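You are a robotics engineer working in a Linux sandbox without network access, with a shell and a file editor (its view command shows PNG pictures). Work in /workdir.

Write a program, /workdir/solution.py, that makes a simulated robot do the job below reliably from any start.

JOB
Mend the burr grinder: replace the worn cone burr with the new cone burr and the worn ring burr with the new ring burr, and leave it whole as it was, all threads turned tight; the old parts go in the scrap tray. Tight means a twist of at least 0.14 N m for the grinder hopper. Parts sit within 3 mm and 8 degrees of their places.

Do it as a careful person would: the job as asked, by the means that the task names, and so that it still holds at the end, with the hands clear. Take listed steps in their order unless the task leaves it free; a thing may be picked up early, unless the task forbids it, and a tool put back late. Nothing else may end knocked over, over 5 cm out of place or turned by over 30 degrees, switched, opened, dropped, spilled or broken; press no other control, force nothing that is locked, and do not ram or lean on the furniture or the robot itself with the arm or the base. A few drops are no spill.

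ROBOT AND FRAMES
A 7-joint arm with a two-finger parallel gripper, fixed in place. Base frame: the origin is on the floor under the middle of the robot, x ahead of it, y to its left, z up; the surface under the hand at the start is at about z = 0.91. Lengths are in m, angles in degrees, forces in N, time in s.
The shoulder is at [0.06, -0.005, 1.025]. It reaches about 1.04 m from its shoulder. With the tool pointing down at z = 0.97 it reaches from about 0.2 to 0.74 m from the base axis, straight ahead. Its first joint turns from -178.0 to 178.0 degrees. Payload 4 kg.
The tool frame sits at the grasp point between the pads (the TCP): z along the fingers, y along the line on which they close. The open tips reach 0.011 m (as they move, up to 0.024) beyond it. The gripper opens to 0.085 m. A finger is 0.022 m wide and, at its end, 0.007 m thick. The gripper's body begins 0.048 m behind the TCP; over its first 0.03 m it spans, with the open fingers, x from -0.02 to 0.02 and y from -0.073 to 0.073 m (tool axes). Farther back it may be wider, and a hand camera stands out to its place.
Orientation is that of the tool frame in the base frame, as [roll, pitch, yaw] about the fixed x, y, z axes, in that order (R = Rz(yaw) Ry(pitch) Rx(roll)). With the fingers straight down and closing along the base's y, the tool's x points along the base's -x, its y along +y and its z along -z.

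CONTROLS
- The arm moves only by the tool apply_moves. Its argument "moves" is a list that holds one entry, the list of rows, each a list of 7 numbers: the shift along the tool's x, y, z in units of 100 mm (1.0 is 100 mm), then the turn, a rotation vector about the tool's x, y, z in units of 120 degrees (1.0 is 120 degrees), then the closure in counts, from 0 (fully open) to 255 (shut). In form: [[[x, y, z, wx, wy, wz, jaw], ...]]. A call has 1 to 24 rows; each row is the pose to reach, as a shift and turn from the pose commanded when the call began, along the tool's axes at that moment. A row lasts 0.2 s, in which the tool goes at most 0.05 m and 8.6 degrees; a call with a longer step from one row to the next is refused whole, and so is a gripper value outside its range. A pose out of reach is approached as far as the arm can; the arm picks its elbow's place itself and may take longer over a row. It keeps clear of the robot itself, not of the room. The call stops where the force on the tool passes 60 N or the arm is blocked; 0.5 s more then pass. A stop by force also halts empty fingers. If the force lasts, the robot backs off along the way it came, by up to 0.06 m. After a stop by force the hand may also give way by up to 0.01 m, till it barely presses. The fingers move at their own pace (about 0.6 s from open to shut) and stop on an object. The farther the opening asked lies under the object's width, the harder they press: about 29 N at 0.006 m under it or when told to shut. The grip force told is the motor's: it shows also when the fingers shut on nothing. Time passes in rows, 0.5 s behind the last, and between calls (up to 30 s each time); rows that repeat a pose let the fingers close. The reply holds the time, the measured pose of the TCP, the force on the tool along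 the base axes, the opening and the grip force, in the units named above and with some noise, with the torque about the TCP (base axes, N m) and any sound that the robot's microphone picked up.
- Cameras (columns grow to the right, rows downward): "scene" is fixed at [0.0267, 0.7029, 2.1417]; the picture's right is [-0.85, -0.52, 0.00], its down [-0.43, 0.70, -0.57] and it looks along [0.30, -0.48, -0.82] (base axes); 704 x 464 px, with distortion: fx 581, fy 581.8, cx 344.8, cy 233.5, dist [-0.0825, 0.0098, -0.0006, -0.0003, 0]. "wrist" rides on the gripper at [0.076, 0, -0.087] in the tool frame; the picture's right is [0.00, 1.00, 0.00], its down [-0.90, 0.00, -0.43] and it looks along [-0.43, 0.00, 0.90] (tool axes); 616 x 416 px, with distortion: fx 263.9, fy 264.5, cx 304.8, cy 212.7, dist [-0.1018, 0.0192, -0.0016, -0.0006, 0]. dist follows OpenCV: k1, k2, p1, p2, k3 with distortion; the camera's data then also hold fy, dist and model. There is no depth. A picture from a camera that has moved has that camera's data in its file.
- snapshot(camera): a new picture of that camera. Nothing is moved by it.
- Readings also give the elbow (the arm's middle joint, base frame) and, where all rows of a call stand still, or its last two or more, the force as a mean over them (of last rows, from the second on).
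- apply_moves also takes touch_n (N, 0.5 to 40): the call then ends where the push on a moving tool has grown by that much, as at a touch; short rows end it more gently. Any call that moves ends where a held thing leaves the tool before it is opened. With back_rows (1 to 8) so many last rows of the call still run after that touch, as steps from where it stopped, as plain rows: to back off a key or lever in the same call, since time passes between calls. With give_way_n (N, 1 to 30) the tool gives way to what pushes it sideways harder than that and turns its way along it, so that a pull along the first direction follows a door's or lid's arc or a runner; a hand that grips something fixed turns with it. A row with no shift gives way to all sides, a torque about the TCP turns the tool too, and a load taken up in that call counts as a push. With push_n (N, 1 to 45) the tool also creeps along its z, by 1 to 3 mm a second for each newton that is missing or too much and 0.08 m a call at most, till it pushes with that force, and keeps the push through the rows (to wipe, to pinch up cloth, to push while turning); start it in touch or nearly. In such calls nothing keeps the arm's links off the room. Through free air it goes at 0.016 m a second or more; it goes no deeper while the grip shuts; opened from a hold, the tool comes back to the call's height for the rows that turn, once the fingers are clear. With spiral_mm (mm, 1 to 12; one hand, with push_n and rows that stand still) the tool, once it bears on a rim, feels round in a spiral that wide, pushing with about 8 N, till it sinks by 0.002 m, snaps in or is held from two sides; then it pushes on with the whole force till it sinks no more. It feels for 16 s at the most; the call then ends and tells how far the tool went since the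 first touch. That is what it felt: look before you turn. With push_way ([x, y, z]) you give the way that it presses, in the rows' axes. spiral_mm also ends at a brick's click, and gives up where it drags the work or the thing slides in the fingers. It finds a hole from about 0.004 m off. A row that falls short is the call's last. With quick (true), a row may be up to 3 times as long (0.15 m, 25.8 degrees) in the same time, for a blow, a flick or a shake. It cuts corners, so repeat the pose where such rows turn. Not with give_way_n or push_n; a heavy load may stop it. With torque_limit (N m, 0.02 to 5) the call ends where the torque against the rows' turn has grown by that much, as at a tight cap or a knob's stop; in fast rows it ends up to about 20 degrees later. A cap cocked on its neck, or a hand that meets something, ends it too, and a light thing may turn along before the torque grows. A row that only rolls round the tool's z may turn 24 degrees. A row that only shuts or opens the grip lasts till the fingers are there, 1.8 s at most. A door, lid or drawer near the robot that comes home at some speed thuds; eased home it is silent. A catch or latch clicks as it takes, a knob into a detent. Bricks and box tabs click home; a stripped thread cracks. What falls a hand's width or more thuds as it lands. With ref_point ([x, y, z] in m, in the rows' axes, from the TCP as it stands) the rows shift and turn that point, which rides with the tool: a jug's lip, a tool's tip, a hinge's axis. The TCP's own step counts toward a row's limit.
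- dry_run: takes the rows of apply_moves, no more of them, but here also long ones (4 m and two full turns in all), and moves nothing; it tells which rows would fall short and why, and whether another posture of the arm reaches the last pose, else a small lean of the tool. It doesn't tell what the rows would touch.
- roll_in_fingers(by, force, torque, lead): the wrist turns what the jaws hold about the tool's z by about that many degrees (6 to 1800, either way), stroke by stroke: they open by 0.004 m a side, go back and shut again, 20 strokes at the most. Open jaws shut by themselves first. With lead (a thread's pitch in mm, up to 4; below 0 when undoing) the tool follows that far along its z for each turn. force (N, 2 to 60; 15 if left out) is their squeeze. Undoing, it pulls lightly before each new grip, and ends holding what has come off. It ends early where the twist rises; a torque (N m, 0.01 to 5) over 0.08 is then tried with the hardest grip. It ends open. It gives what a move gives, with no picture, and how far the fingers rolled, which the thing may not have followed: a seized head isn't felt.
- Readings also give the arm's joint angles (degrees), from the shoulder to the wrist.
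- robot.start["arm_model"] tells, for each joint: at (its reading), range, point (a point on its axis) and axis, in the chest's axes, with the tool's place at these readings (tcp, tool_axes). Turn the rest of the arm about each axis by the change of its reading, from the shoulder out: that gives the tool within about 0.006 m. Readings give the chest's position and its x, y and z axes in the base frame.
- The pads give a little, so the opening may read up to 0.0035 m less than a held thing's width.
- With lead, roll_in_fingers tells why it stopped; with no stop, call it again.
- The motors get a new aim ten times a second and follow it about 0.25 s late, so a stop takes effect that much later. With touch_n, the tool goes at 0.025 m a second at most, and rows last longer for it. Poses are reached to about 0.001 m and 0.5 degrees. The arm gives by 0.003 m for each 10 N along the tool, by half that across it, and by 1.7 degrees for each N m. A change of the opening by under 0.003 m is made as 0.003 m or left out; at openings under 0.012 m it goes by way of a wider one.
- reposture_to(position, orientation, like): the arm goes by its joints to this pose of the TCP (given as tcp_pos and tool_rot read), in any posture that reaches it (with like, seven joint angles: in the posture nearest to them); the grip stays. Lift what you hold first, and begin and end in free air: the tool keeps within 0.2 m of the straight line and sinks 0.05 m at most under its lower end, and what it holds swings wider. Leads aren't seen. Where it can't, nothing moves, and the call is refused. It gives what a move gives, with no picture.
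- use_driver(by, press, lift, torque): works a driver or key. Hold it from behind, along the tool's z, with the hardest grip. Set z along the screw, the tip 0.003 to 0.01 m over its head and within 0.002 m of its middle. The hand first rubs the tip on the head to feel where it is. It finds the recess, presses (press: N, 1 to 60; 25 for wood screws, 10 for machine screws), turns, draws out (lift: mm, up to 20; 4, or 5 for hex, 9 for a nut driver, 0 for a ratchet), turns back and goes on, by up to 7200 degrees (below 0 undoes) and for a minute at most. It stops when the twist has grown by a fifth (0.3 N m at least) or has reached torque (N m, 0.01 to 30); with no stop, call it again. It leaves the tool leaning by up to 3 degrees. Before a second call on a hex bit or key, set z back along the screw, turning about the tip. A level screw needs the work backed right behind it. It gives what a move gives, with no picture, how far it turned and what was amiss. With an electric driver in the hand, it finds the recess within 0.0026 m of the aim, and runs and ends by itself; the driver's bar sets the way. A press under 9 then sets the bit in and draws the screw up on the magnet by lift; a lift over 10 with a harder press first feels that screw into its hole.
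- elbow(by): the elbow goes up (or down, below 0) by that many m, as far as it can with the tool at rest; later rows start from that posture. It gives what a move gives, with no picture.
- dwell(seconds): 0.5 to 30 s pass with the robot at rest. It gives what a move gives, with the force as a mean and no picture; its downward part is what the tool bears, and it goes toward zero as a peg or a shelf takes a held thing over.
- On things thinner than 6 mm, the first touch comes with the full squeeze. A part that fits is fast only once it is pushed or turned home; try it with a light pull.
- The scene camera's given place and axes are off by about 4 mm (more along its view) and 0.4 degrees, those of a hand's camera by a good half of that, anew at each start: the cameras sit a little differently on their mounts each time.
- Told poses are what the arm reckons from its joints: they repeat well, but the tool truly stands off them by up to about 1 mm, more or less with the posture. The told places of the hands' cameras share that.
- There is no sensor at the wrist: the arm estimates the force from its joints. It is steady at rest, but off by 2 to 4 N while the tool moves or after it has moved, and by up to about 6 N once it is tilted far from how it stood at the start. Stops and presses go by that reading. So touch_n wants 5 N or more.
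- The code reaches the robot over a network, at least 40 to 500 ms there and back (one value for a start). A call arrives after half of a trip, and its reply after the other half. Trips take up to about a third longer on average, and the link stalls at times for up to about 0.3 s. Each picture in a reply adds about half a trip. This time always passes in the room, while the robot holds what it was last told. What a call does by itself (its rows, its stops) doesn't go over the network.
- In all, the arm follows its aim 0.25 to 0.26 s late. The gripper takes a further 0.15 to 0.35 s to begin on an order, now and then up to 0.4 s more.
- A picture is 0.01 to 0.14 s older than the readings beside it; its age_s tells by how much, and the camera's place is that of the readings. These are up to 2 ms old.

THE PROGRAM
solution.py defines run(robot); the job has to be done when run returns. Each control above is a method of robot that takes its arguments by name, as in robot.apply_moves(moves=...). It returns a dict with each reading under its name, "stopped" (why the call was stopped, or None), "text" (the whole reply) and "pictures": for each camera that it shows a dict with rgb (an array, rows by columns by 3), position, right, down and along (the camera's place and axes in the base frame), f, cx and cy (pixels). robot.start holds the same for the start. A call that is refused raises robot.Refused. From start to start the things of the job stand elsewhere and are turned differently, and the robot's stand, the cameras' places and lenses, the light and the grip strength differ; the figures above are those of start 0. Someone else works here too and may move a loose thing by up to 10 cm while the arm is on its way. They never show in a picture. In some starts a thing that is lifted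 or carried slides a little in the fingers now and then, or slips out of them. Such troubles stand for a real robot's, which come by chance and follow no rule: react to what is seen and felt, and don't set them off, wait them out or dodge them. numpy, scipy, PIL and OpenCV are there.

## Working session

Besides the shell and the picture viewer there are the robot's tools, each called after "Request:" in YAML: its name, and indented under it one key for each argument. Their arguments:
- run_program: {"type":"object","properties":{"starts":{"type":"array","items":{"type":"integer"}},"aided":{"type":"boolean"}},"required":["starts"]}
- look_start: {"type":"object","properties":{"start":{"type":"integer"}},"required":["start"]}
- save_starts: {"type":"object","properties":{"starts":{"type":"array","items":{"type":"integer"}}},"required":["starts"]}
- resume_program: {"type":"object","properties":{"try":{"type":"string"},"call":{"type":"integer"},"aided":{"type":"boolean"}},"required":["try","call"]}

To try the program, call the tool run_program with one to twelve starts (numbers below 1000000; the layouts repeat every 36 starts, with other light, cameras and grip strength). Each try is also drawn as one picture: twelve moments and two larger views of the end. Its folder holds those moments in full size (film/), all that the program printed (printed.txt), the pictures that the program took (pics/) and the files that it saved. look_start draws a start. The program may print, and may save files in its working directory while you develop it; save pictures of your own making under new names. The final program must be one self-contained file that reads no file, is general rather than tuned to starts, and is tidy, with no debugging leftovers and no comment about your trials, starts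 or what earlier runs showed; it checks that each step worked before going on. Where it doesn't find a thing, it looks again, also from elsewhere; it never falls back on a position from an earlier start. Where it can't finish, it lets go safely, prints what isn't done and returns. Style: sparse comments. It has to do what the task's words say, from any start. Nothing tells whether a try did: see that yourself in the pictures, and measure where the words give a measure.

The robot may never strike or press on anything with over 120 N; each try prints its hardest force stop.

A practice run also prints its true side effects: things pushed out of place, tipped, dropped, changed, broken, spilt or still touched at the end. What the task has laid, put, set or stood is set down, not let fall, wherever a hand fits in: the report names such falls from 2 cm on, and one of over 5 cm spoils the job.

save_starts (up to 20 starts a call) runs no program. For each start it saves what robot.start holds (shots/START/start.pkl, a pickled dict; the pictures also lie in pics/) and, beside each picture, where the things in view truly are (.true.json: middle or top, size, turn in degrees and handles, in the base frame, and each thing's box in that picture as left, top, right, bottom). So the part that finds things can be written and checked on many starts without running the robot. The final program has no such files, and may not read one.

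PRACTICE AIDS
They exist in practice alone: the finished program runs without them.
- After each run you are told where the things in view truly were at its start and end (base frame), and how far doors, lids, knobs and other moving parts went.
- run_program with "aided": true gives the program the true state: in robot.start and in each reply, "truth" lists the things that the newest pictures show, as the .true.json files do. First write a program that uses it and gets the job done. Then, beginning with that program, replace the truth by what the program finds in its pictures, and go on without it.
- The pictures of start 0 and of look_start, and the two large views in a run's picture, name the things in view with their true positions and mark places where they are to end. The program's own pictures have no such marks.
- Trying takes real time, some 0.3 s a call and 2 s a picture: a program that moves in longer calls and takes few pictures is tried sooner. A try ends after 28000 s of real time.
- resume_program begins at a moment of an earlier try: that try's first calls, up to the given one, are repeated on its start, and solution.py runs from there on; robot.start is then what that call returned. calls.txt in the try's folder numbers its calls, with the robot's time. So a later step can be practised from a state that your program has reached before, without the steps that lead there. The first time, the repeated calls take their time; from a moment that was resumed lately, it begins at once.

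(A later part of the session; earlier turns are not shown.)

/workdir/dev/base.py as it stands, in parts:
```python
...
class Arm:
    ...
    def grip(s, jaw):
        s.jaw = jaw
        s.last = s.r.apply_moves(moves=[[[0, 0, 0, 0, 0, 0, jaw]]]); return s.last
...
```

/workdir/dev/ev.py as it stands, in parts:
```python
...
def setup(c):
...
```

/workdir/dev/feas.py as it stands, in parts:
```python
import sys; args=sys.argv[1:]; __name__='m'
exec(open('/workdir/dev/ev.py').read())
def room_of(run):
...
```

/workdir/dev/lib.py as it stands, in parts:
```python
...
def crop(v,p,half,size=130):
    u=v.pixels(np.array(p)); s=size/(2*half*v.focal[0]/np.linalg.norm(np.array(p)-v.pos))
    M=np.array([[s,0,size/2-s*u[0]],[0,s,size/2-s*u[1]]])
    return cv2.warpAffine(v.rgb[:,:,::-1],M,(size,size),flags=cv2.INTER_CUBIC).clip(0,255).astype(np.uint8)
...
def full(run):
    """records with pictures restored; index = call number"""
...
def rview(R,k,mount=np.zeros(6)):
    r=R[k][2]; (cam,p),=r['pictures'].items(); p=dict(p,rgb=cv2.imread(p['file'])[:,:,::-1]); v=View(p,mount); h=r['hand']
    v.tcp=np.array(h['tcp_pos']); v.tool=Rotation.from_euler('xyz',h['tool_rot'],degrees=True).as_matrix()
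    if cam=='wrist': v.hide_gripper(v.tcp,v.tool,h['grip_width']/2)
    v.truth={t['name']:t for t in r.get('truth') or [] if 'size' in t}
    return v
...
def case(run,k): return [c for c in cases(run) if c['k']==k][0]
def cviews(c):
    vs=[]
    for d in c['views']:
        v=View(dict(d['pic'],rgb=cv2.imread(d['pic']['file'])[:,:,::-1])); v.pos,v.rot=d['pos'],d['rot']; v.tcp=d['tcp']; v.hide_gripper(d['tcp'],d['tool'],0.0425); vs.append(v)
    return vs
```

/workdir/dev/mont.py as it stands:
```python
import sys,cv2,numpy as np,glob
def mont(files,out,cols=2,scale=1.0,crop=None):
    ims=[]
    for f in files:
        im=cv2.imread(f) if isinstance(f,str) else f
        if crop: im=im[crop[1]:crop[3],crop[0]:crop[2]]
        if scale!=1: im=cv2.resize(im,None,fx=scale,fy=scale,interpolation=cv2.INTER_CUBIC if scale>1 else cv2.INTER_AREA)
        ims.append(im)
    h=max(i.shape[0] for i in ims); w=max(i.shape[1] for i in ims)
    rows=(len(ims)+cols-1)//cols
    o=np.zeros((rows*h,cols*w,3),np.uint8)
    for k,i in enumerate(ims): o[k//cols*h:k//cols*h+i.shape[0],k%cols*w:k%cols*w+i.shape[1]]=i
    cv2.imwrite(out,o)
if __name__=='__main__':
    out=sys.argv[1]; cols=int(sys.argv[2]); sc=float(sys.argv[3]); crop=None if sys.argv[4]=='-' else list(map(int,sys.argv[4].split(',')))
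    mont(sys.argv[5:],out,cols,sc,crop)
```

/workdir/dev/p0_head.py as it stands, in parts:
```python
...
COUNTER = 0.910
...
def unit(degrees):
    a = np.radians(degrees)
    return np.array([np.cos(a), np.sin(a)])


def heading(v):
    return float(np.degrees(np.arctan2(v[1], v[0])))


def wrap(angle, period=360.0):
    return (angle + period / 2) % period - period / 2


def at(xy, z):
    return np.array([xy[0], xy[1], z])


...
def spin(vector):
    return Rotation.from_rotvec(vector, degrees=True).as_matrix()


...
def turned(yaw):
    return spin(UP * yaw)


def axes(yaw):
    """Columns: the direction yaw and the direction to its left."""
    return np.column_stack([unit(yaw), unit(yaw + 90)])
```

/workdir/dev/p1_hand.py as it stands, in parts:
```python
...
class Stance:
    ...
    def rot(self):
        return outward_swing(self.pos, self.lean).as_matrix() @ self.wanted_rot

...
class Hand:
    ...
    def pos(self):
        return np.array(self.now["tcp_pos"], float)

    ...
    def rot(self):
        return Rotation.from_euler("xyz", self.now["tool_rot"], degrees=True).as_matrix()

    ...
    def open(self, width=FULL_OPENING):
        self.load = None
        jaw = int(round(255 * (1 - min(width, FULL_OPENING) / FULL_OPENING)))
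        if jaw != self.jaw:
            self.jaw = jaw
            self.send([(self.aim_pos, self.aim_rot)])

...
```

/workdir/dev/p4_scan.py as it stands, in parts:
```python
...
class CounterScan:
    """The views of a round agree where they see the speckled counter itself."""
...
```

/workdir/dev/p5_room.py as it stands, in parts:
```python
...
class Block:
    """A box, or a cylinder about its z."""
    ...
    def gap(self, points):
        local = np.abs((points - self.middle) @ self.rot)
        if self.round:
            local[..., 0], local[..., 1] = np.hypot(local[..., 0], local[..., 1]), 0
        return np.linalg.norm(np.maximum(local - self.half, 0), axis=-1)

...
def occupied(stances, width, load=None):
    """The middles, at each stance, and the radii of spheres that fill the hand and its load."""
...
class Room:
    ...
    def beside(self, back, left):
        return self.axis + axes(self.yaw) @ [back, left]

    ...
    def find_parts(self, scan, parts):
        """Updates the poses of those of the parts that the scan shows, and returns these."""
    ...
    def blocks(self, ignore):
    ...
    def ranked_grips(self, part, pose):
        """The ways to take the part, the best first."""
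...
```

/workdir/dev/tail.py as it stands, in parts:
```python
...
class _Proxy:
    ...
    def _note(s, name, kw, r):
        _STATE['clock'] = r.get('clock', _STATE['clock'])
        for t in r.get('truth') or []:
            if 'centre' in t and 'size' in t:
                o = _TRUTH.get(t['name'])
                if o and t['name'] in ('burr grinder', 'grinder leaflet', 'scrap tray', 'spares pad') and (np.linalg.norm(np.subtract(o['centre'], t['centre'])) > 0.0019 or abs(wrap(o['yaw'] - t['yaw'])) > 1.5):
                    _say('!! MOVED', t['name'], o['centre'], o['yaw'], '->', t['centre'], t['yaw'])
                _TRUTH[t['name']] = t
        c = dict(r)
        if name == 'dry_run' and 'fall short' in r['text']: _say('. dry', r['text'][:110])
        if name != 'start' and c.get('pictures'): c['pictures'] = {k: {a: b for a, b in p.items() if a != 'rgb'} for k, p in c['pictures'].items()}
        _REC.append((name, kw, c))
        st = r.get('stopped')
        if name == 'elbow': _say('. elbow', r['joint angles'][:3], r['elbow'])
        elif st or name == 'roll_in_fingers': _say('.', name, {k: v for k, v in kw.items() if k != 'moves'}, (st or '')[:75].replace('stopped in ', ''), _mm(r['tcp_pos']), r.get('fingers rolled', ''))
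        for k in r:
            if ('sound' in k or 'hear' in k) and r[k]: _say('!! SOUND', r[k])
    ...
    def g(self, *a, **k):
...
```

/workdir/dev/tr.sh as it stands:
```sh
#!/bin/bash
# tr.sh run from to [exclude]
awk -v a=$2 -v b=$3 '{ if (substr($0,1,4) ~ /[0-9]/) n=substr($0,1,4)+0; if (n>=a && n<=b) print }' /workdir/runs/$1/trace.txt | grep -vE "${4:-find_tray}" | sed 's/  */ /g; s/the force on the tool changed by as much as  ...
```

```bash
cd /workdir; dev/tr.sh 030_start94 86 115 'elbow' 190; echo ...; dev/tr.sh 030_start94 188 400 'find_tray|elbow|cross' 190
```

```text
 88 226.1 !! DROP worn ring burr G[-118.5, -170.9] z998.1 twist 176 tilt [0, 0] w55.4
 88 226.1 !! Mishap in cross: dropped on purpose
 88 226.1 recover
 89 228.3 scrap worn ring burr 
 89 228.3 find worn ring burr
 91 232.4 cross: G[-118.3, -171.1] z1170.0 twist 45  w85.3 wall 160 j1 28 j3 37
 99 243.5 find_tray: True err [-0.1, -0.1] 1
 99 243.5 survey: at G[-119.7, -170.6] z1106 
 worn ring burr [338.3, -54.5, 927.0] tilt 0>0 sc 1.81 steady err [0.3, 0.5, 0.0] true tilt 0 yaw 179.0
 hopper [400.8, -5.5, 947.5] tilt 180>-180 sc 1.73 err [0.8, 0.5, -1.5] true tilt 180 yaw 43.0
 99 243.5 take worn ring burr
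 102 256.3 cross: G[-110.8, -154.6] z1104.7 twist 221  w68.4 wall 186 j1 62 j3 60
 107 268.6 !! MOVED scrap tray [0.347, -0.096, 0.924] -58.0 -> [0.349, -0.103, 0.924] -60.0
 107 268.6 take: G[-111.3, -154.8] z947.9 twist 221 tilt [0, 0] w46.4 lean 0.0 load [-0.0, 0.0, 33.9]
 108 269.9 !! MOVED scrap tray [0.349, -0.103, 0.924] -60.0 -> [0.349, -0.103, 0.979] -60.0
 109 272.7 !! MOVED scrap tray [0.349, -0.103, 0.979] -60.0 -> [0.379, -0.072, 0.978] 16.0
 110 274.4 cross: G[-119.5, -170.9] z1002.3 twist 300  w46.1 wall 172 j1 69 j3 75
 111 275.3 !! MOVED scrap tray [0.38, -0.073, 0.979] 15.0 -> [0.38, -0.075, 0.975] 15.0
 112 275.3 tray_under: True
 113 278.6 !! MOVED scrap tray [0.38, -0.075, 0.974] 15.0 -> [0.381, -0.083, 0.925] 12.0
 113 278.6 . {'touch_n': 6} row 12: the force on the tool changed by as much as was asked; t [331.5, -76.2, 948.0] 
 113 278.6 lower: True G[-117.9, -176.6] z948.0 twist 300  w46.4 miss 0.1
 115 282.6 scrap worn cone burr 
 115 282.6 take worn cone burr
...
 188 432.6 !! SOUND thud
 188 432.6 !! DROP new cone burr G[-0.3, 0.5] z1154.8 twist 180 tilt [0, 0] w25.6
 188 432.6 recover
 189 433.4 fit_burr new cone burr 
 199 447.8 follow_grinder: [450.0, 100.0] yaw -0.2 err [0.5, -0.0] -0.2
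 199 447.8 find new cone burr
 205 461.6 plain_posture: [19.8, 14.3, 1.6, 55.8, -0.4, 109.8, 0.4]
 214 476.7 survey: at G[-0.1, -0.1] z1170 
 new ring burr [273.5, 342.4, 923.0] tilt 0>0 sc 1.79 steady err [-1.5, 0.4, 0.0] true tilt 0 yaw -25.0
 hopper [386.0, 8.9, 948.7] tilt 180>-180 sc 1.78 err [1.0, -0.1, -0.3] true tilt 180 yaw 18.0
 new cone burr [318.8, 147.1, 920.9] tilt 94>-134 sc 0.69 err [-18.2, 0.1, 0.9] true tilt 98 yaw -30.0
 223 515.3 survey: at G[-131.7, 46.2] z1105 
 new ring burr [274.6, 342.3, 923.0] tilt 0>0 sc 1.81 steady err [-0.4, 0.3, 0.0] true tilt 0 yaw -25.0
 new cone burr [337.6, 146.7, 920.3] tilt 97>-29 sc 0.81 err [0.6, -0.3, 0.3] true tilt 98 yaw -30.0
 223 515.3 take new cone burr
 229 537.3 . {'touch_n': 7} row 5:  [344.3, 144.1, 947.9] 
 229 537.3 !! Mishap in take: the hand met something beside the new cone burr
 229 537.3 recover
 230 540.5 fit_burr new cone burr 
 240 555.7 follow_grinder: [451.5, 100.6] yaw -0.1 err [2.0, 0.6] -0.1
 240 555.7 find new cone burr
 249 568.8 survey: at G[-113.6, 46.2] z1170 
 new ring burr [275.0, 341.9, 923.0] tilt 0>0 sc 1.83 steady err [-0.0, -0.1, 0.0] true tilt 0 yaw -25.0
 hopper [385.5, 8.9, 948.4] tilt 180>-180 sc 1.76 err [0.5, -0.1, -0.6] true tilt 180 yaw 18.0
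 new cone burr [337.3, 146.5, 920.2] tilt 97>-29 sc 0.80 err [0.3, -0.5, 0.2] true tilt 98 yaw -30.0
 258 592.0 survey: at G[-114.0, 45.8] z1105 
 new cone burr [336.5, 145.5, 920.0] tilt 98>-35 sc 0.82 err [-0.5, -1.5, -0.0] true tilt 98 yaw -30.0
 258 592.0 take new cone burr
 259 592.0 . dry would fall short: row 7, 8, 9, 10, 11 (row 7: the arm would meet the robot's body; short by 0.004 m and 115.0 
 260 592.0 . dry would fall short: row 7, 8, 9, 10, 11 (row 7: the arm would meet the robot's body; short by 0.004 m and 115.0 
 266 614.9 . {'touch_n': 7} row 5:  [339.9, 143.4, 949.5] 
 266 614.9 !! Mishap in take: the hand met something beside the new cone burr
 266 614.9 recover
 267 617.5 fit_burr new cone burr 
 278 636.2 follow_grinder: [448.9, 100.5] yaw -0.0 err [-0.6, 0.5] -0.0
 278 636.2 find new cone burr
 287 649.5 survey: at G[-112.0, 45.2] z1170 
 hopper [386.2, 9.1, 949.2] tilt 180>-180 sc 1.76 err [1.2, 0.1, 0.2] true tilt 180 yaw 18.0
 new cone burr [337.3, 145.8, 920.2] tilt 98>-31 sc 0.75 err [0.3, -1.2, 0.2] true tilt 98 yaw -30.0
 296 673.3 survey: at G[-111.4, 45.5] z1105 
 new cone burr [337.2, 146.2, 920.3] tilt 97>-30 sc 0.79 err [0.2, -0.8, 0.3] true tilt 98 yaw -30.0
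 296 673.3 take new cone burr
 302 696.4 . {'touch_n': 7} row 5:  [341.9, 143.6, 948.3] 
 302 696.4 !! Mishap in take: the hand met something beside the new cone burr
 302 696.4 recover
 303 698.9 fit_burr new cone burr 
 313 713.2 follow_grinder: [448.9, 100.5] yaw -0.0 err [-0.6, 0.5] -0.0
 313 713.2 find new cone burr
 322 726.4 survey: at G[-111.3, 46.0] z1170 
 new ring burr [275.0, 341.8, 923.0] tilt 0>0 sc 1.82 steady err [-0.0, -0.2, 0.0] true tilt 0 yaw -25.0
 hopper [385.6, 8.8, 948.7] tilt 180>-180 sc 1.76 err [0.6, -0.2, -0.3] true tilt 180 yaw 18.0
 330 749.0 survey: at G[-147.1, 21.3] z1170 
 new ring burr [274.5, 344.4, 923.0] tilt 0>0 sc 1.79 steady err [-0.5, 2.4, 0.0] true tilt 0 yaw -25.0
 hopper [386.4, 8.7, 948.6] tilt 180>-180 sc 1.73 err [1.4, -0.3, -0.4] true tilt 180 yaw 18.0
 338 769.8 survey: at G[0.2, -0.1] z1170 
 new ring burr [274.1, 343.4, 923.0] tilt 0>0 sc 1.79 steady err [-0.9, 1.4, 0.0] true tilt 0 yaw -25.0
 hopper [385.7, 9.1, 948.2] tilt 180>-180 sc 1.78 err [0.7, 0.1, -0.8] true tilt 180 yaw 18.0
 347 805.1 survey: at G[-90.2, 190.1] z1170 
 new ring burr [274.6, 341.6, 923.0] tilt 0>0 sc 1.76 steady err [-0.4, -0.4, 0.0] true tilt 0 yaw -25.0
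 new cone burr [338.7, 147.4, 920.5] tilt 96>-25 sc 0.85 err [1.7, 0.4, 0.5] true tilt 98 yaw -30.0
 356 826.5 survey: at G[-110.1, 47.2] z1105 
 new cone burr [336.9, 146.0, 920.0] tilt 98>-33 sc 0.83 err [-0.1, -1.0, -0.0] true tilt 98 yaw -30.0
 356 826.5 take new cone burr
 362 846.8 . {'touch_n': 7} row 5:  [340.3, 143.3, 949.6] 
 362 846.8 !! Mishap in take: the hand met something beside the new cone burr
 362 846.8 recover
 363 849.3 fit_burr new cone burr 
 373 865.5 follow_grinder: [448.9, 100.5] yaw -0.0 err [-0.6, 0.5] -0.0
 373 865.5 find new cone burr
 383 879.8 survey: at G[-112.0, 45.5] z1170 
 new ring burr [274.9, 341.8, 923.0] tilt 0>0 sc 1.83 steady err [-0.1, -0.2, 0.0] true tilt 0 yaw -25.0
 hopper [385.5, 9.0, 948.8] tilt 180>-180 sc 1.75 err [0.5, 0.0, -0.2] true tilt 180 yaw 18.0
 388 903.0 plain_posture: [19.9, 14.2, 1.3, 55.8, -0.2, 109.8, 0.1]
 397 918.7 survey: at G[-147.9, 21.1] z1170 
 new ring burr [274.9, 344.3, 923.0] tilt 0>0 sc 1.79 steady err [-0.1, 2.3, 0.0] true tilt 0 yaw -25.0
 hopper [388.4, 6.2, 944.3] tilt 180>-180 sc 1.73 err [3.4, -2.8, -4.7] true tilt 180 yaw 18.0
```

```bash
cd /workdir; export OMP_NUM_THREADS=1 OPENBLAS_NUM_THREADS=1; cat > /tmp/a.py <<'E'
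exec(open('/workdir/dev/lib.py').read())
ims=[]
for run,k,p in (('030_start88',135,(0.434,-0.097,0.924)),('030_start89',138,(0.537,-0.082,0.92)),('030_start94',223,(0.337,0.147,0.92)),('030_start94',99,(0.338,-0.054,0.927))):
    R=full(run); ks=[i for i in range(k+1) if R[i][0]=='snapshot'][-4:]
    ims.append(np.hstack([crop(rview(R,i),p,0.11,300) for i in ks]))
cv2.imwrite('/workdir/v/a.png',np.vstack(ims))
E
python /tmp/a.py
```

```text
(no output)
```

View /workdir/v/a.png

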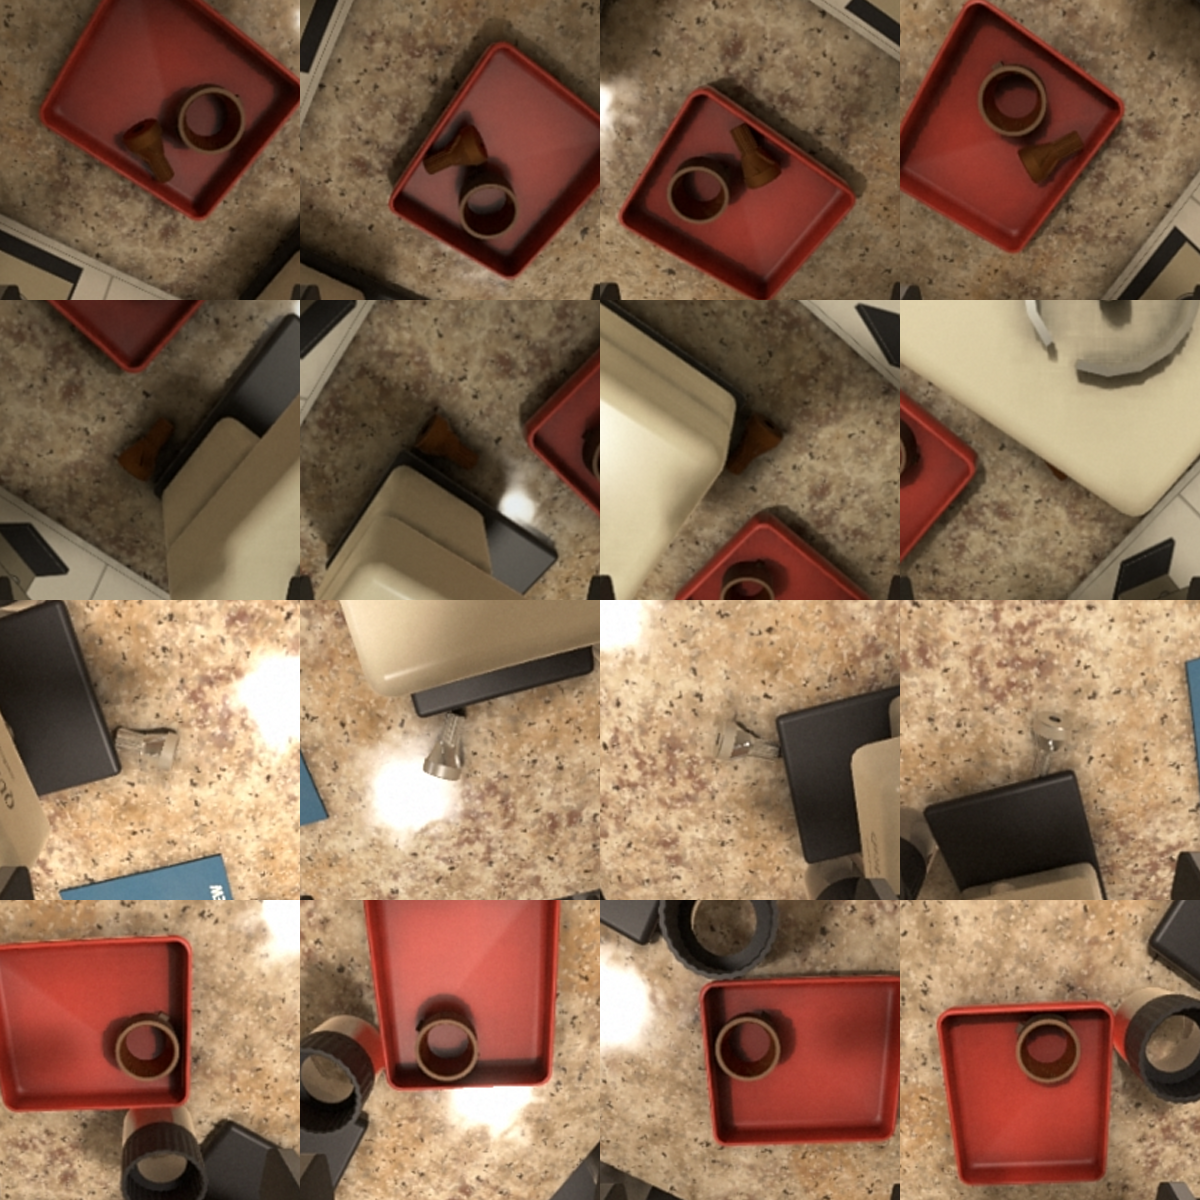

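```bash
cd /workdir; export OMP_NUM_THREADS=1 OPENBLAS_NUM_THREADS=1; cat dev/cases.py; cat dev/ev.py; ls dev/cases | tr '\n' ' '; cat dev/x_rep.py
```

```text
# caches every survey of the recorded runs: files, calibrated cameras, truth
exec(open('/workdir/dev/lib.py').read())
import re,os
from multiprocessing import Pool
def one(d):
    run=os.path.basename(d); out=f'/workdir/dev/cases/{run}.pkl'
    if os.path.exists(out) or not os.path.exists(d+'/rec.pkl'): return
    R=full(run); C=[]; known={}; done=0; ref=None
    for l in open(d+'/trace.txt'):
        m=re.match(r'\s*(\d+)\s+\S+\s+(survey|note_deck):',l)
        if not m: continue
        k=int(m[1]); vs=rround(R,k)
        for i in range(done,k+1):
            for t in R[i][2].get('truth') or []:
                if 'size' in t: known[t['name']]=t
        done=k; truth={}
        for v in vs: truth.update(v.truth)
        ks=[i for i in range(k+1) if R[i][0]=='snapshot'][-4:]
        C.append(dict(run=run,k=k,truth=truth,known=dict(known),views=[dict(pic=R[i][2]['pictures']['wrist'],pos=v.pos,rot=v.rot,tcp=v.tcp,tool=v.tool) for i,v in zip(ks,vs)]))
        if m[2]=='note_deck': ref=C.pop()
        else: C[-1]['ref']=ref
    pickle.dump(C,open(out,'wb'))
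os.makedirs('/workdir/dev/cases',exist_ok=True)
cv2.setNumThreads(1)
with Pool(2) as p: p.map(one,[d for a in sys.argv[1:] for d in sorted(glob.glob(f'/workdir/runs/{a}*'))],1)
# offline check of the part finder: ev.py [all | hard | run:k ...]
exec(open('/workdir/dev/lib.py').read())
from multiprocessing import Pool
cv2.setNumThreads(1)
NAMES={'hopper':'grinder hopper'}
def setup(c):
    parts=[Part("hopper",HOPPER),Part("worn ring burr",RING,worn=True),Part("worn cone burr",CONE,worn=True),Part("new cone burr",CONE),Part("new ring burr",RING)]
    room=Room(parts); K=c['known']; g=K['burr grinder']; ax=np.array(g['centre'][:2])+0.0125*unit(g['yaw']+90)
    for p in parts:
        t=K.get(NAMES.get(p.name,p.name))
        p.fitted=(t is None and p.worn) or (t is not None and apart(t['centre'],ax)<0.004 and t['tilt']<3)
    room.place_grinder(ax+[0.001,-0.001],g['yaw']+90.5)
    t=K.get('scrap tray')
    if t: room.tray=Block(at(t.get('centre') or t['top'],COUNTER+0.002),(0.067,0.057,0.002),turned(t['yaw']))
    if c.get('ref'): room.deck_before=cviews(c['ref'])
    return room,parts
def one(c):
    t0=time.time(); room,parts=setup(c); vs=cviews(c); scan=CounterScan(vs,room)
    if 'only' in c:
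        for p in parts:
            n=NAMES.get(p.name,p.name)
            if n not in c['only'] and not p.fitted: p.pose=Pose(p.shape,np.array(c['known'].get(n,{'centre':[0,0,0]})['centre']),UP)
        parts=[p for p in parts if NAMES.get(p.name,p.name) in c['only']]
    seen=room.find_parts(scan,[p for p in parts if not p.fitted]); mid=np.mean([v.pos for v in vs],0); out=[]
    for p in parts:
        if p.fitted: continue
        t=c['known'].get(NAMES.get(p.name,p.name)); d=apart(t['centre'],mid)*1000 if t else 999
        G=np.round((np.array(t['centre'][:2])-room.axis)@axes(room.yaw)*1000).astype(int).tolist() if t else None
        out.append(dict(run=c['run'],k=c['k'],name=p.name,d=d,z=vs[0].tcp[2],G=G,t=t,pose=(p.pose.middle,p.pose.tilt,heading(p.pose.axis),p.pose.score,p.steady) if p in seen else None,time=time.time()-t0))
    return out
def line_(o):
    t=o['t']; s='%s:%d %s d%.0f z%.0f G%s'%(o['run'].replace('_start','_'),o['k'],o['name'].replace(' burr',''),o['d'],o['z']*1000,o['G'])+(' T%d'%t['tilt'] if t else '')
    if o['pose']: m,tl,h,sc,st=o['pose']; s+=' -> err %s tilt %.0f>%.0f sc %.2f'%(np.round((m-t['centre'])*1000).astype(int).tolist() if t else np.round(m,2),tl,h,sc)
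    return s
def kind(o):
    t=o['t']
    if not o['pose']: return 'miss'
    if not t: return 'false'
    e=np.linalg.norm(o['pose'][0]-t['centre']); dt=abs(o['pose'][1]-t['tilt'])
    return 'false' if e>0.025 else 'ok' if e<(0.005 if o['d']<60 else 0.012) and dt<16 else 'poor'
def odd(c):
    mid=np.mean([v['pos'] for v in c['views']],0)
    return [(n,tuple(np.round(t['centre'],2)),round(apart(t['centre'],mid)*25),round(mid[2]*30)) for n,t in c['truth'].items() if ('burr' in n or 'hopper' in n) and n!='burr grinder' and apart(t['centre'],mid)<0.12 and (t['tilt']>3 or 'worn' in n or (t['centre'][2]>1 and 'hopper' not in n))]
if __name__=='__main__':
    C=cases(); a=sys.argv[1:]
    if a[0]=='hard':
        had=set(); keep=[]
        for c in C:
            if a[1:] and not any(c['run'].replace('_start','_').startswith(x) for x in a[1:]): continue
            new={(c['run'],*o) for o in odd(c)}-had; had|=new
            if new: keep.append(dict(c,only=[o[1] for o in new]))
        C=keep
    elif a[0]!='all': C=[c for c in C if any(c['run'].replace('_start','_').startswith(x) if ':' not in x else x=='%s:%d'%(c['run'].replace('_start','_'),c['k']) for x in a)]
    with Pool(2) as p: O=[o for r in p.map(one,C,1) for o in r]
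    pickle.dump(O,open('/tmp/O.pkl','wb'))
    from collections import Counter
    for lo,hi in ((0,60),(60,120),(120,200),(200,9999)): print(lo,hi,dict(Counter(kind(o) for o in O if lo<=o['d']<hi)))
    print(len(C),'cases; time',np.mean([o['time'] for o in O]).round(1))
    for o in O:
        if kind(o)=='false' or (kind(o)!='ok' and o['d']<120) or ':' in a[0]: print(kind(o),line_(o))
026_start37.pkl 026_start39.pkl 026_start41.pkl 026_start43.pkl 026_start46.pkl 026_start63.pkl 026_start65.pkl 026_start66.pkl 026_start67.pkl 026_start69.pkl 026_start70.pkl 026_start71.pkl 028_start72.pkl 028_start74.pkl 028_start76.pkl 028_start78.pkl 028_start80.pkl 028_start83.pkl 028_start85.pkl 028_start87.pkl 030_start88.pkl 030_start89.pkl 030_start90.pkl 030_start91.pkl 030_start92.pkl 030_start93.pkl 030_start94.pkl 030_start95.pkl def experiment(robot):
    hand = Hand(robot)
    hand.rise(1.23)
    print(hand.now["joint angles"])
    for k in range(3):
        b = bearing(hand.pos)
        s = Stance(at(SHOULDER[:2] + 0.40 * unit(b), 1.23), b + 180)
        try:
            hand.now = robot.reposture_to(position=s.pos.tolist(), orientation=Rotation.from_matrix(s.rot).as_euler("xyz", degrees=True).tolist(), like=[b, 14, 0, 57, 0, 109, 0])
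            print(k, hand.now["clock"], hand.now["joint angles"], hand.now["tcp_pos"], hand.now["stopped"])
        except robot.Refused as e:
            print("refused", e)
        hand.resync()
```

```bash
cd /workdir; export OMP_NUM_THREADS=1 OPENBLAS_NUM_THREADS=1; cat > dev/grip.py <<'E'
# grip.py run:k:part ... : ranks the grips offline with the true furniture
src=open('/workdir/dev/ev.py').read(); exec(src[:src.index("if __name__")])
SHORT={'nc':'new cone burr','nr':'new ring burr','wc':'worn cone burr','wr':'worn ring burr','h':'hopper'}
def true_room(c):
    room,parts=setup(c); K=c['known']; t=K['grinder leaflet']; yaw=t['yaw']+90; rot=turned(yaw)@spin([0,26,0])
    edge=at(np.array(t['centre'][:2])-0.075*unit(yaw),COUNTER); room.leaflet=Block(edge+rot@[0.08,0,0.15],(0.08,0.215,0.15),rot)
    room.walls=ConvexHull([room.beside(b,l) for b in (-0.8,0.3) for l in (-0.4,0.6)]).equations
    return room,parts
def describe(room,part,w):
    s=w.stance; pts,r=occupied([s],w.opening); g=np.array([b.gap(pts)[0]-r for b in room.blocks(part)]); b,k=np.unravel_index(g.argmin(),g.shape)
    return 'cost %.0f G%s z%.0f twist %.0f tilt %s lean %.0f w%.0f open %.0f  gap %.1f block %d sphere %d'%(w.cost,np.round((s.pos[:2]-room.axis)@axes(room.yaw)*1000),s.pos[2]*1000,s.twist,s.tilt,s.lean,w.width*1000,w.opening*1000,g.min()*1000,b,k)
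if __name__=='__main__':
  for a in sys.argv[1:]:
    run,k,n=a.split(':'); c=case(run.replace('_','_start'),int(k)); room,parts=true_room(c)
    room.find_parts(CounterScan(cviews(c),room),[p for p in parts if not p.fitted]); part=[p for p in parts if p.name==SHORT[n]][0]
    print(a,'G',np.round((part.pose.middle[:2]-room.axis)@axes(room.yaw)*1000),'axis',wrap(heading(part.pose.axis)-room.yaw).__round__(),'yaw',room.yaw,'axis',room.axis, {k:(v['centre'],v['size'],v['yaw']) for k,v in c['known'].items() if k in('grinder leaflet','scrap tray')})
    for w in room.ranked_grips(part,part.pose)[:14]: print('  ',describe(room,part,w))
E
python dev/grip.py 030_88:135:wc 030_89:138:wc 030_94:223:nc 030_94:99:wr; grep -E "look_around|leaflet" runs/030_start89/trace.txt
```

```text
  17   30.6 look_around
  34   66.6   look_around: edge G[128.8, -138.8] half 226 vs true centre [-98.0, -17.3] yaw err -0Traceback (most recent call last):
  File "/workdir/dev/grip.py", line 16, in <module>
    print(a,'G',np.round((part.pose.middle[:2]-room.axis)@axes(room.yaw)*1000),'axis',wrap(heading(part.pose.axis)-room.yaw).__round__(),'yaw',room.yaw,'axis',room.axis, {k:(v['centre'],v['size'],v['yaw']) for k,v in c['known'].items() if k in('grinder leaflet','scrap tray')})
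                          ^^^^^^^^^^^^^^^^
AttributeError: 'NoneType' object has no attribute 'middle'
```

```bash
cd /workdir; export OMP_NUM_THREADS=1 OPENBLAS_NUM_THREADS=1; sed -i 's/-0.075\*unit(yaw)/-0.098*unit(yaw)/' dev/grip.py; python dev/ev.py 030_88:135 030_88:169 030_88:178 030_88:205;  python dev/grip.py 030_88:126:wc 030_89:138:wc 030_94:223:nc 030_94:99:wr
```

```text
0 60 {'false': 1, 'miss': 3, 'ok': 2}
60 120 {'miss': 1, 'ok': 1}
120 200 {}
200 9999 {'miss': 8, 'false': 4}
4 cases; time 10.2
miss 030_88:135 hopper d420 z1105 G[-114, 213] T0
false 030_88:135 worn ring d48 z1105 G[-62, -175] T0 -> err [44, -21, 0] tilt 0>0 sc 1.56
miss 030_88:135 worn cone d0 z1105 G[-19, -196] T98
miss 030_88:135 new cone d336 z1105 G[-126, 122] T14
false 030_88:135 new ring d387 z1105 G[-6, 191] T8 -> err [-53, -367, 1] tilt 0>0 sc 1.81
miss 030_88:169 hopper d419 z1104 G[-114, 213] T0
miss 030_88:169 worn ring d47 z1104 G[-62, -175] T0
ok 030_88:169 worn cone d1 z1104 G[-20, -196] T98 -> err [1, 0, 0] tilt 98>57 sc 1.15
miss 030_88:169 new cone d335 z1104 G[-126, 122] T14
false 030_88:169 new ring d387 z1104 G[-6, 191] T8 -> err [-53, -367, 1] tilt 0>0 sc 1.81
miss 030_88:178 hopper d398 z1169 G[-114, 213] T0
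miss 030_88:178 worn ring d92 z1169 G[-62, -175] T0
ok 030_88:178 worn cone d61 z1169 G[-20, -196] T98 -> err [0, 0, 0] tilt 99>57 sc 1.23
miss 030_88:178 new cone d321 z1169 G[-126, 122] T14
false 030_88:178 new ring d351 z1169 G[-6, 191] T8 -> err [-53, -368, 1] tilt 0>0 sc 1.82
miss 030_88:205 hopper d419 z1105 G[-114, 213] T0
ok 030_88:205 worn ring d47 z1105 G[-62, -175] T0 -> err [0, 0, 0] tilt 0>0 sc 1.81
miss 030_88:205 worn cone d0 z1105 G[-20, -196] T98
miss 030_88:205 new cone d335 z1105 G[-126, 122] T14
false 030_88:205 new ring d387 z1105 G[-6, 191] T8 -> err [-8, -359, 1] tilt 0>0 sc 1.56
030_88:126:wc G [ -19. -196.] axis 57 yaw 0.5 axis [0.45 0.1 ] {'scrap tray': ([0.395, -0.106, 0.924], [0.14, 0.12, 0.028], -94.0), 'grinder leaflet': ([0.635, -0.004, 1.043], [0.42, 0.193, 0.265], -89.0)}
   cost 114 G[ -12. -186.] z940 twist 250 tilt (0, 0) lean 0 w14 open 38  gap -3.8 block 8 sphere 2
   cost 114 G[ -12. -186.] z940 twist 70 tilt (0, 0) lean 0 w14 open 38  gap -3.8 block 8 sphere 8
   cost 114 G[ -10. -182.] z942 twist 70 tilt (0, 20) lean 0 w14 open 38  gap -4.5 block 8 sphere 8
   cost 115 G[ -15. -189.] z942 twist 251 tilt (0, 20) lean 0 w14 open 38  gap -4.4 block 8 sphere 3
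   cost 115 G[ -15. -190.] z942 twist 71 tilt (0, -22) lean 0 w14 open 38  gap -4.5 block 8 sphere 9
   cost 116 G[ -16. -191.] z942 twist 71 tilt (0, -32) lean 0 w14 open 38  gap -4.5 block 8 sphere 9
   cost 116 G[ -10. -182.] z942 twist 250 tilt (0, -22) lean 0 w14 open 38  gap -4.5 block 8 sphere 2
   cost 119 G[ -24. -193.] z941 twist 162 tilt (0, 30) lean 0 w44 open 68  gap -4.5 block 8 sphere 4
   cost 120 G[ -15. -199.] z941 twist 162 tilt (0, -25) lean 0 w44 open 68  gap -4.4 block 8 sphere 4
   cost 120 G[ -19. -196.] z938 twist 162 tilt (0, 0) lean 0 w44 open 68  gap -4.5 block 8 sphere 4
   cost 120 G[ -19. -196.] z938 twist 342 tilt (0, 0) lean 0 w44 open 68  gap -4.5 block 8 sphere 6
   cost 120 G[ -23. -193.] z941 twist 342 tilt (0, -25) lean 0 w44 open 68  gap -4.5 block 8 sphere 6
   cost 121 G[  -9. -181.] z942 twist 249 tilt (0, -32) lean 0 w14 open 38  gap -20.0 block 0 sphere 24
   cost 121 G[  -8. -179.] z941 twist 69 tilt (0, 42) lean 0 w14 open 38  gap -23.6 block 0 sphere 31
030_89:138:wc G [ 36. -82.] axis 178 yaw 0.5 axis [ 0.5 -0. ] {'scrap tray': ([0.435, -0.18, 0.924], [0.14, 0.12, 0.028], -97.0), 'grinder leaflet': ([0.727, -0.125, 1.043], [0.42, 0.193, 0.265], -92.0)}
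   cost 15 G[ 35. -87.] z937 twist 99 tilt (0, -25) lean 0 w44 open 68  gap 8.3 block 3 sphere 2
   cost 15 G[ 35. -89.] z936 twist 99 tilt (0, -40) lean 0 w44 open 68  gap 7.6 block 5 sphere 18
   cost 24 G[ 37. -89.] z936 twist 114 tilt (0, -40) lean 0 w44 open 68  gap 0.6 block 5 sphere 17
   cost 24 G[ 37. -87.] z937 twist 114 tilt (0, -25) lean 0 w44 open 68  gap 4.7 block 3 sphere 0
   cost 25 G[ 34. -87.] z937 twist 84 tilt (0, -25) lean 0 w44 open 68  gap 1.4 block 3 sphere 2
   cost 30 G[ 35. -87.] z937 twist 99 tilt (0, -25) lean 0 w44 open 57  gap 6.4 block 3 sphere 2
   cost 31 G[ 35. -89.] z936 twist 99 tilt (0, -40) lean 0 w44 open 57  gap 6.1 block 5 sphere 18
   cost 39 G[ 37. -89.] z936 twist 114 tilt (0, -40) lean 0 w44 open 57  gap 2.4 block 5 sphere 17
   cost 40 G[ 37. -87.] z937 twist 114 tilt (0, -25) lean 0 w44 open 57  gap 1.0 block 3 sphere 0
   cost 117 G[ 35. -88.] z936 twist 279 tilt (0, 30) lean 0 w44 open 68  gap -14.6 block 0 sphere 22
   cost 125 G[ 33. -89.] z936 twist 84 tilt (0, -40) lean 0 w44 open 68  gap -1.9 block 8 sphere 22
   cost 126 G[ 34. -87.] z936 twist 264 tilt (0, 30) lean 0 w44 open 68  gap -13.9 block 0 sphere 22
   cost 126 G[ 37. -88.] z936 twist 294 tilt (0, 30) lean 0 w44 open 68  gap -14.2 block 0 sphere 22
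   cost 128 G[ 30. -81.] z938 twist 188 tilt (0, -32) lean 0 w14 open 38  gap -17.0 block 0 sphere 13
030_94:223:nc G [-112.   49.] axis -29 yaw 0.5 axis [0.45 0.1 ] {'scrap tray': ([0.381, -0.084, 0.924], [0.14, 0.12, 0.028], 12.0), 'grinder leaflet': ([0.641, 0.131, 1.043], [0.42, 0.193, 0.265], -93.0)}
   cost 33 G[-108.   44.] z938 twist 330 tilt (0, -32) lean -2 w14 open 38  gap 0.2 block 3 sphere 2
   cost 120 G[-109.   47.] z937 twist 124 tilt (0, 42) lean 0 w14 open 38  gap -3.3 block 3 sphere 4
   cost 120 G[-106.   45.] z938 twist 305 tilt (0, -22) lean 0 w14 open 38  gap -4.5 block 3 sphere 6
   cost 120 G[-108.   46.] z938 twist 305 tilt (0, -32) lean 0 w14 open 38  gap -4.2 block 3 sphere 6
   cost 121 G[-109.   47.] z937 twist 304 tilt (0, -42) lean 0 w14 open 38  gap -3.3 block 3 sphere 6
   cost 122 G[-106.   45.] z938 twist 125 tilt (0, 20) lean 0 w14 open 38  gap -17.0 block 0 sphere 22
   cost 128 G[-102.   43.] z936 twist 306 tilt (0, 0) lean 0 w14 open 38  gap -21.0 block 0 sphere 28
   cost 130 G[-102.   43.] z936 twist 126 tilt (0, 0) lean 0 w14 open 38  gap -23.0 block 0 sphere 22
   cost 131 G[-115.   44.] z937 twist 214 tilt (0, 30) lean 0 w44 open 68  gap -4.5 block 3 sphere 2
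   cost 132 G[-106.   43.] z938 twist 330 tilt (0, -22) lean 0 w14 open 38  gap -0.6 block 3 sphere 2
   cost 133 G[-106.   48.] z938 twist 279 tilt (0, -32) lean 0 w14 open 38  gap -4.5 block 3 sphere 10
   cost 133 G[-115.   44.] z937 twist 34 tilt (0, -25) lean 0 w44 open 68  gap -4.5 block 3 sphere 8
   cost 133 G[-107.   49.] z937 twist 99 tilt (0, 42) lean 0 w14 open 38  gap -4.5 block 3 sphere 0
   cost 133 G[-105.   47.] z938 twist 280 tilt (0, -22) lean 0 w14 open 38  gap -4.5 block 3 sphere 6Traceback (most recent call last):
  File "/workdir/dev/grip.py", line 16, in <module>
    print(a,'G',np.round((part.pose.middle[:2]-room.axis)@axes(room.yaw)*1000),'axis',wrap(heading(part.pose.axis)-room.yaw).__round__(),'yaw',room.yaw,'axis',room.axis, {k:(v['centre'],v['size'],v['yaw']) for k,v in c['known'].items() if k in('grinder leaflet','scrap tray')})
                          ^^^^^^^^^^^^^^^^
AttributeError: 'NoneType' object has no attribute 'middle'
```

```bash
cd /workdir; cat /tmp/ed.py; mkdir -p dev/bak4; cp dev/p[0-9]*.py dev/tail.py dev/bak4/; git status 2>/dev/null | head -2; grep -n "can_right\|righting_tilt\|find_parts\|self.survey(" dev/p*.py dev/tail.py
```

```text
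import re
def sub(f, a, b, n=1):
    s = open(f).read()
    assert s.count(a) >= 1, (f, a[:60])
    assert n == 0 or s.count(a) == n, (f, s.count(a), a[:60])
    open(f, 'w').write(s.replace(a, b))
def between(f, a, b, new):
    s = open(f).read(); i = s.index(a); j = s.index(b, i + 1) if b else len(s)
    open(f, 'w').write(s[:i] + new + s[j:])
P0,P1,P2,P3,P4,P5,P6=['/workdir/dev/'+n for n in 'p0_head.py p1_hand.py p2_view.py p3_outline.py p4_scan.py p5_room.py p6_job.py'.split()]
TAIL='/workdir/dev/tail.py'
dev/p5_room.py:154:    def find_parts(self, scan, parts):
dev/p5_room.py:244:def righting_tilt(axis_in_tool):
dev/p5_room.py:251:def can_right(tilt):
dev/p5_room.py:279:        if not part.worn and pose.tilt < 140 and not can_right(righting_tilt(stance.rot.T @ pose.axis)):
dev/p6_job.py:139:            self.survey(self.room.beside(-0.09, left), TRAVEL)
dev/p6_job.py:148:        return room.find_parts(scan, [p for p in room.parts if not p.fitted and p not in self.scrapped])
dev/p6_job.py:161:                if part not in self.survey(xy, TRAVEL if high else 1.105):
dev/p6_job.py:270:        tilt = righting_tilt(hand.load.axis)
dev/p6_job.py:271:        righted = can_right(tilt)
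dev/p6_job.py:361:        tilt = righting_tilt(hand.load.axis) if abs(hand.load.axis[2]) > 0.8 else (0, 0)
dev/p6_job.py:363:            tray.middle[:2] + tray.rot[:2, 0] * 0.031 * side, COUNTER + 0.004, tilt if can_right(tilt) else (0, 0))]
```

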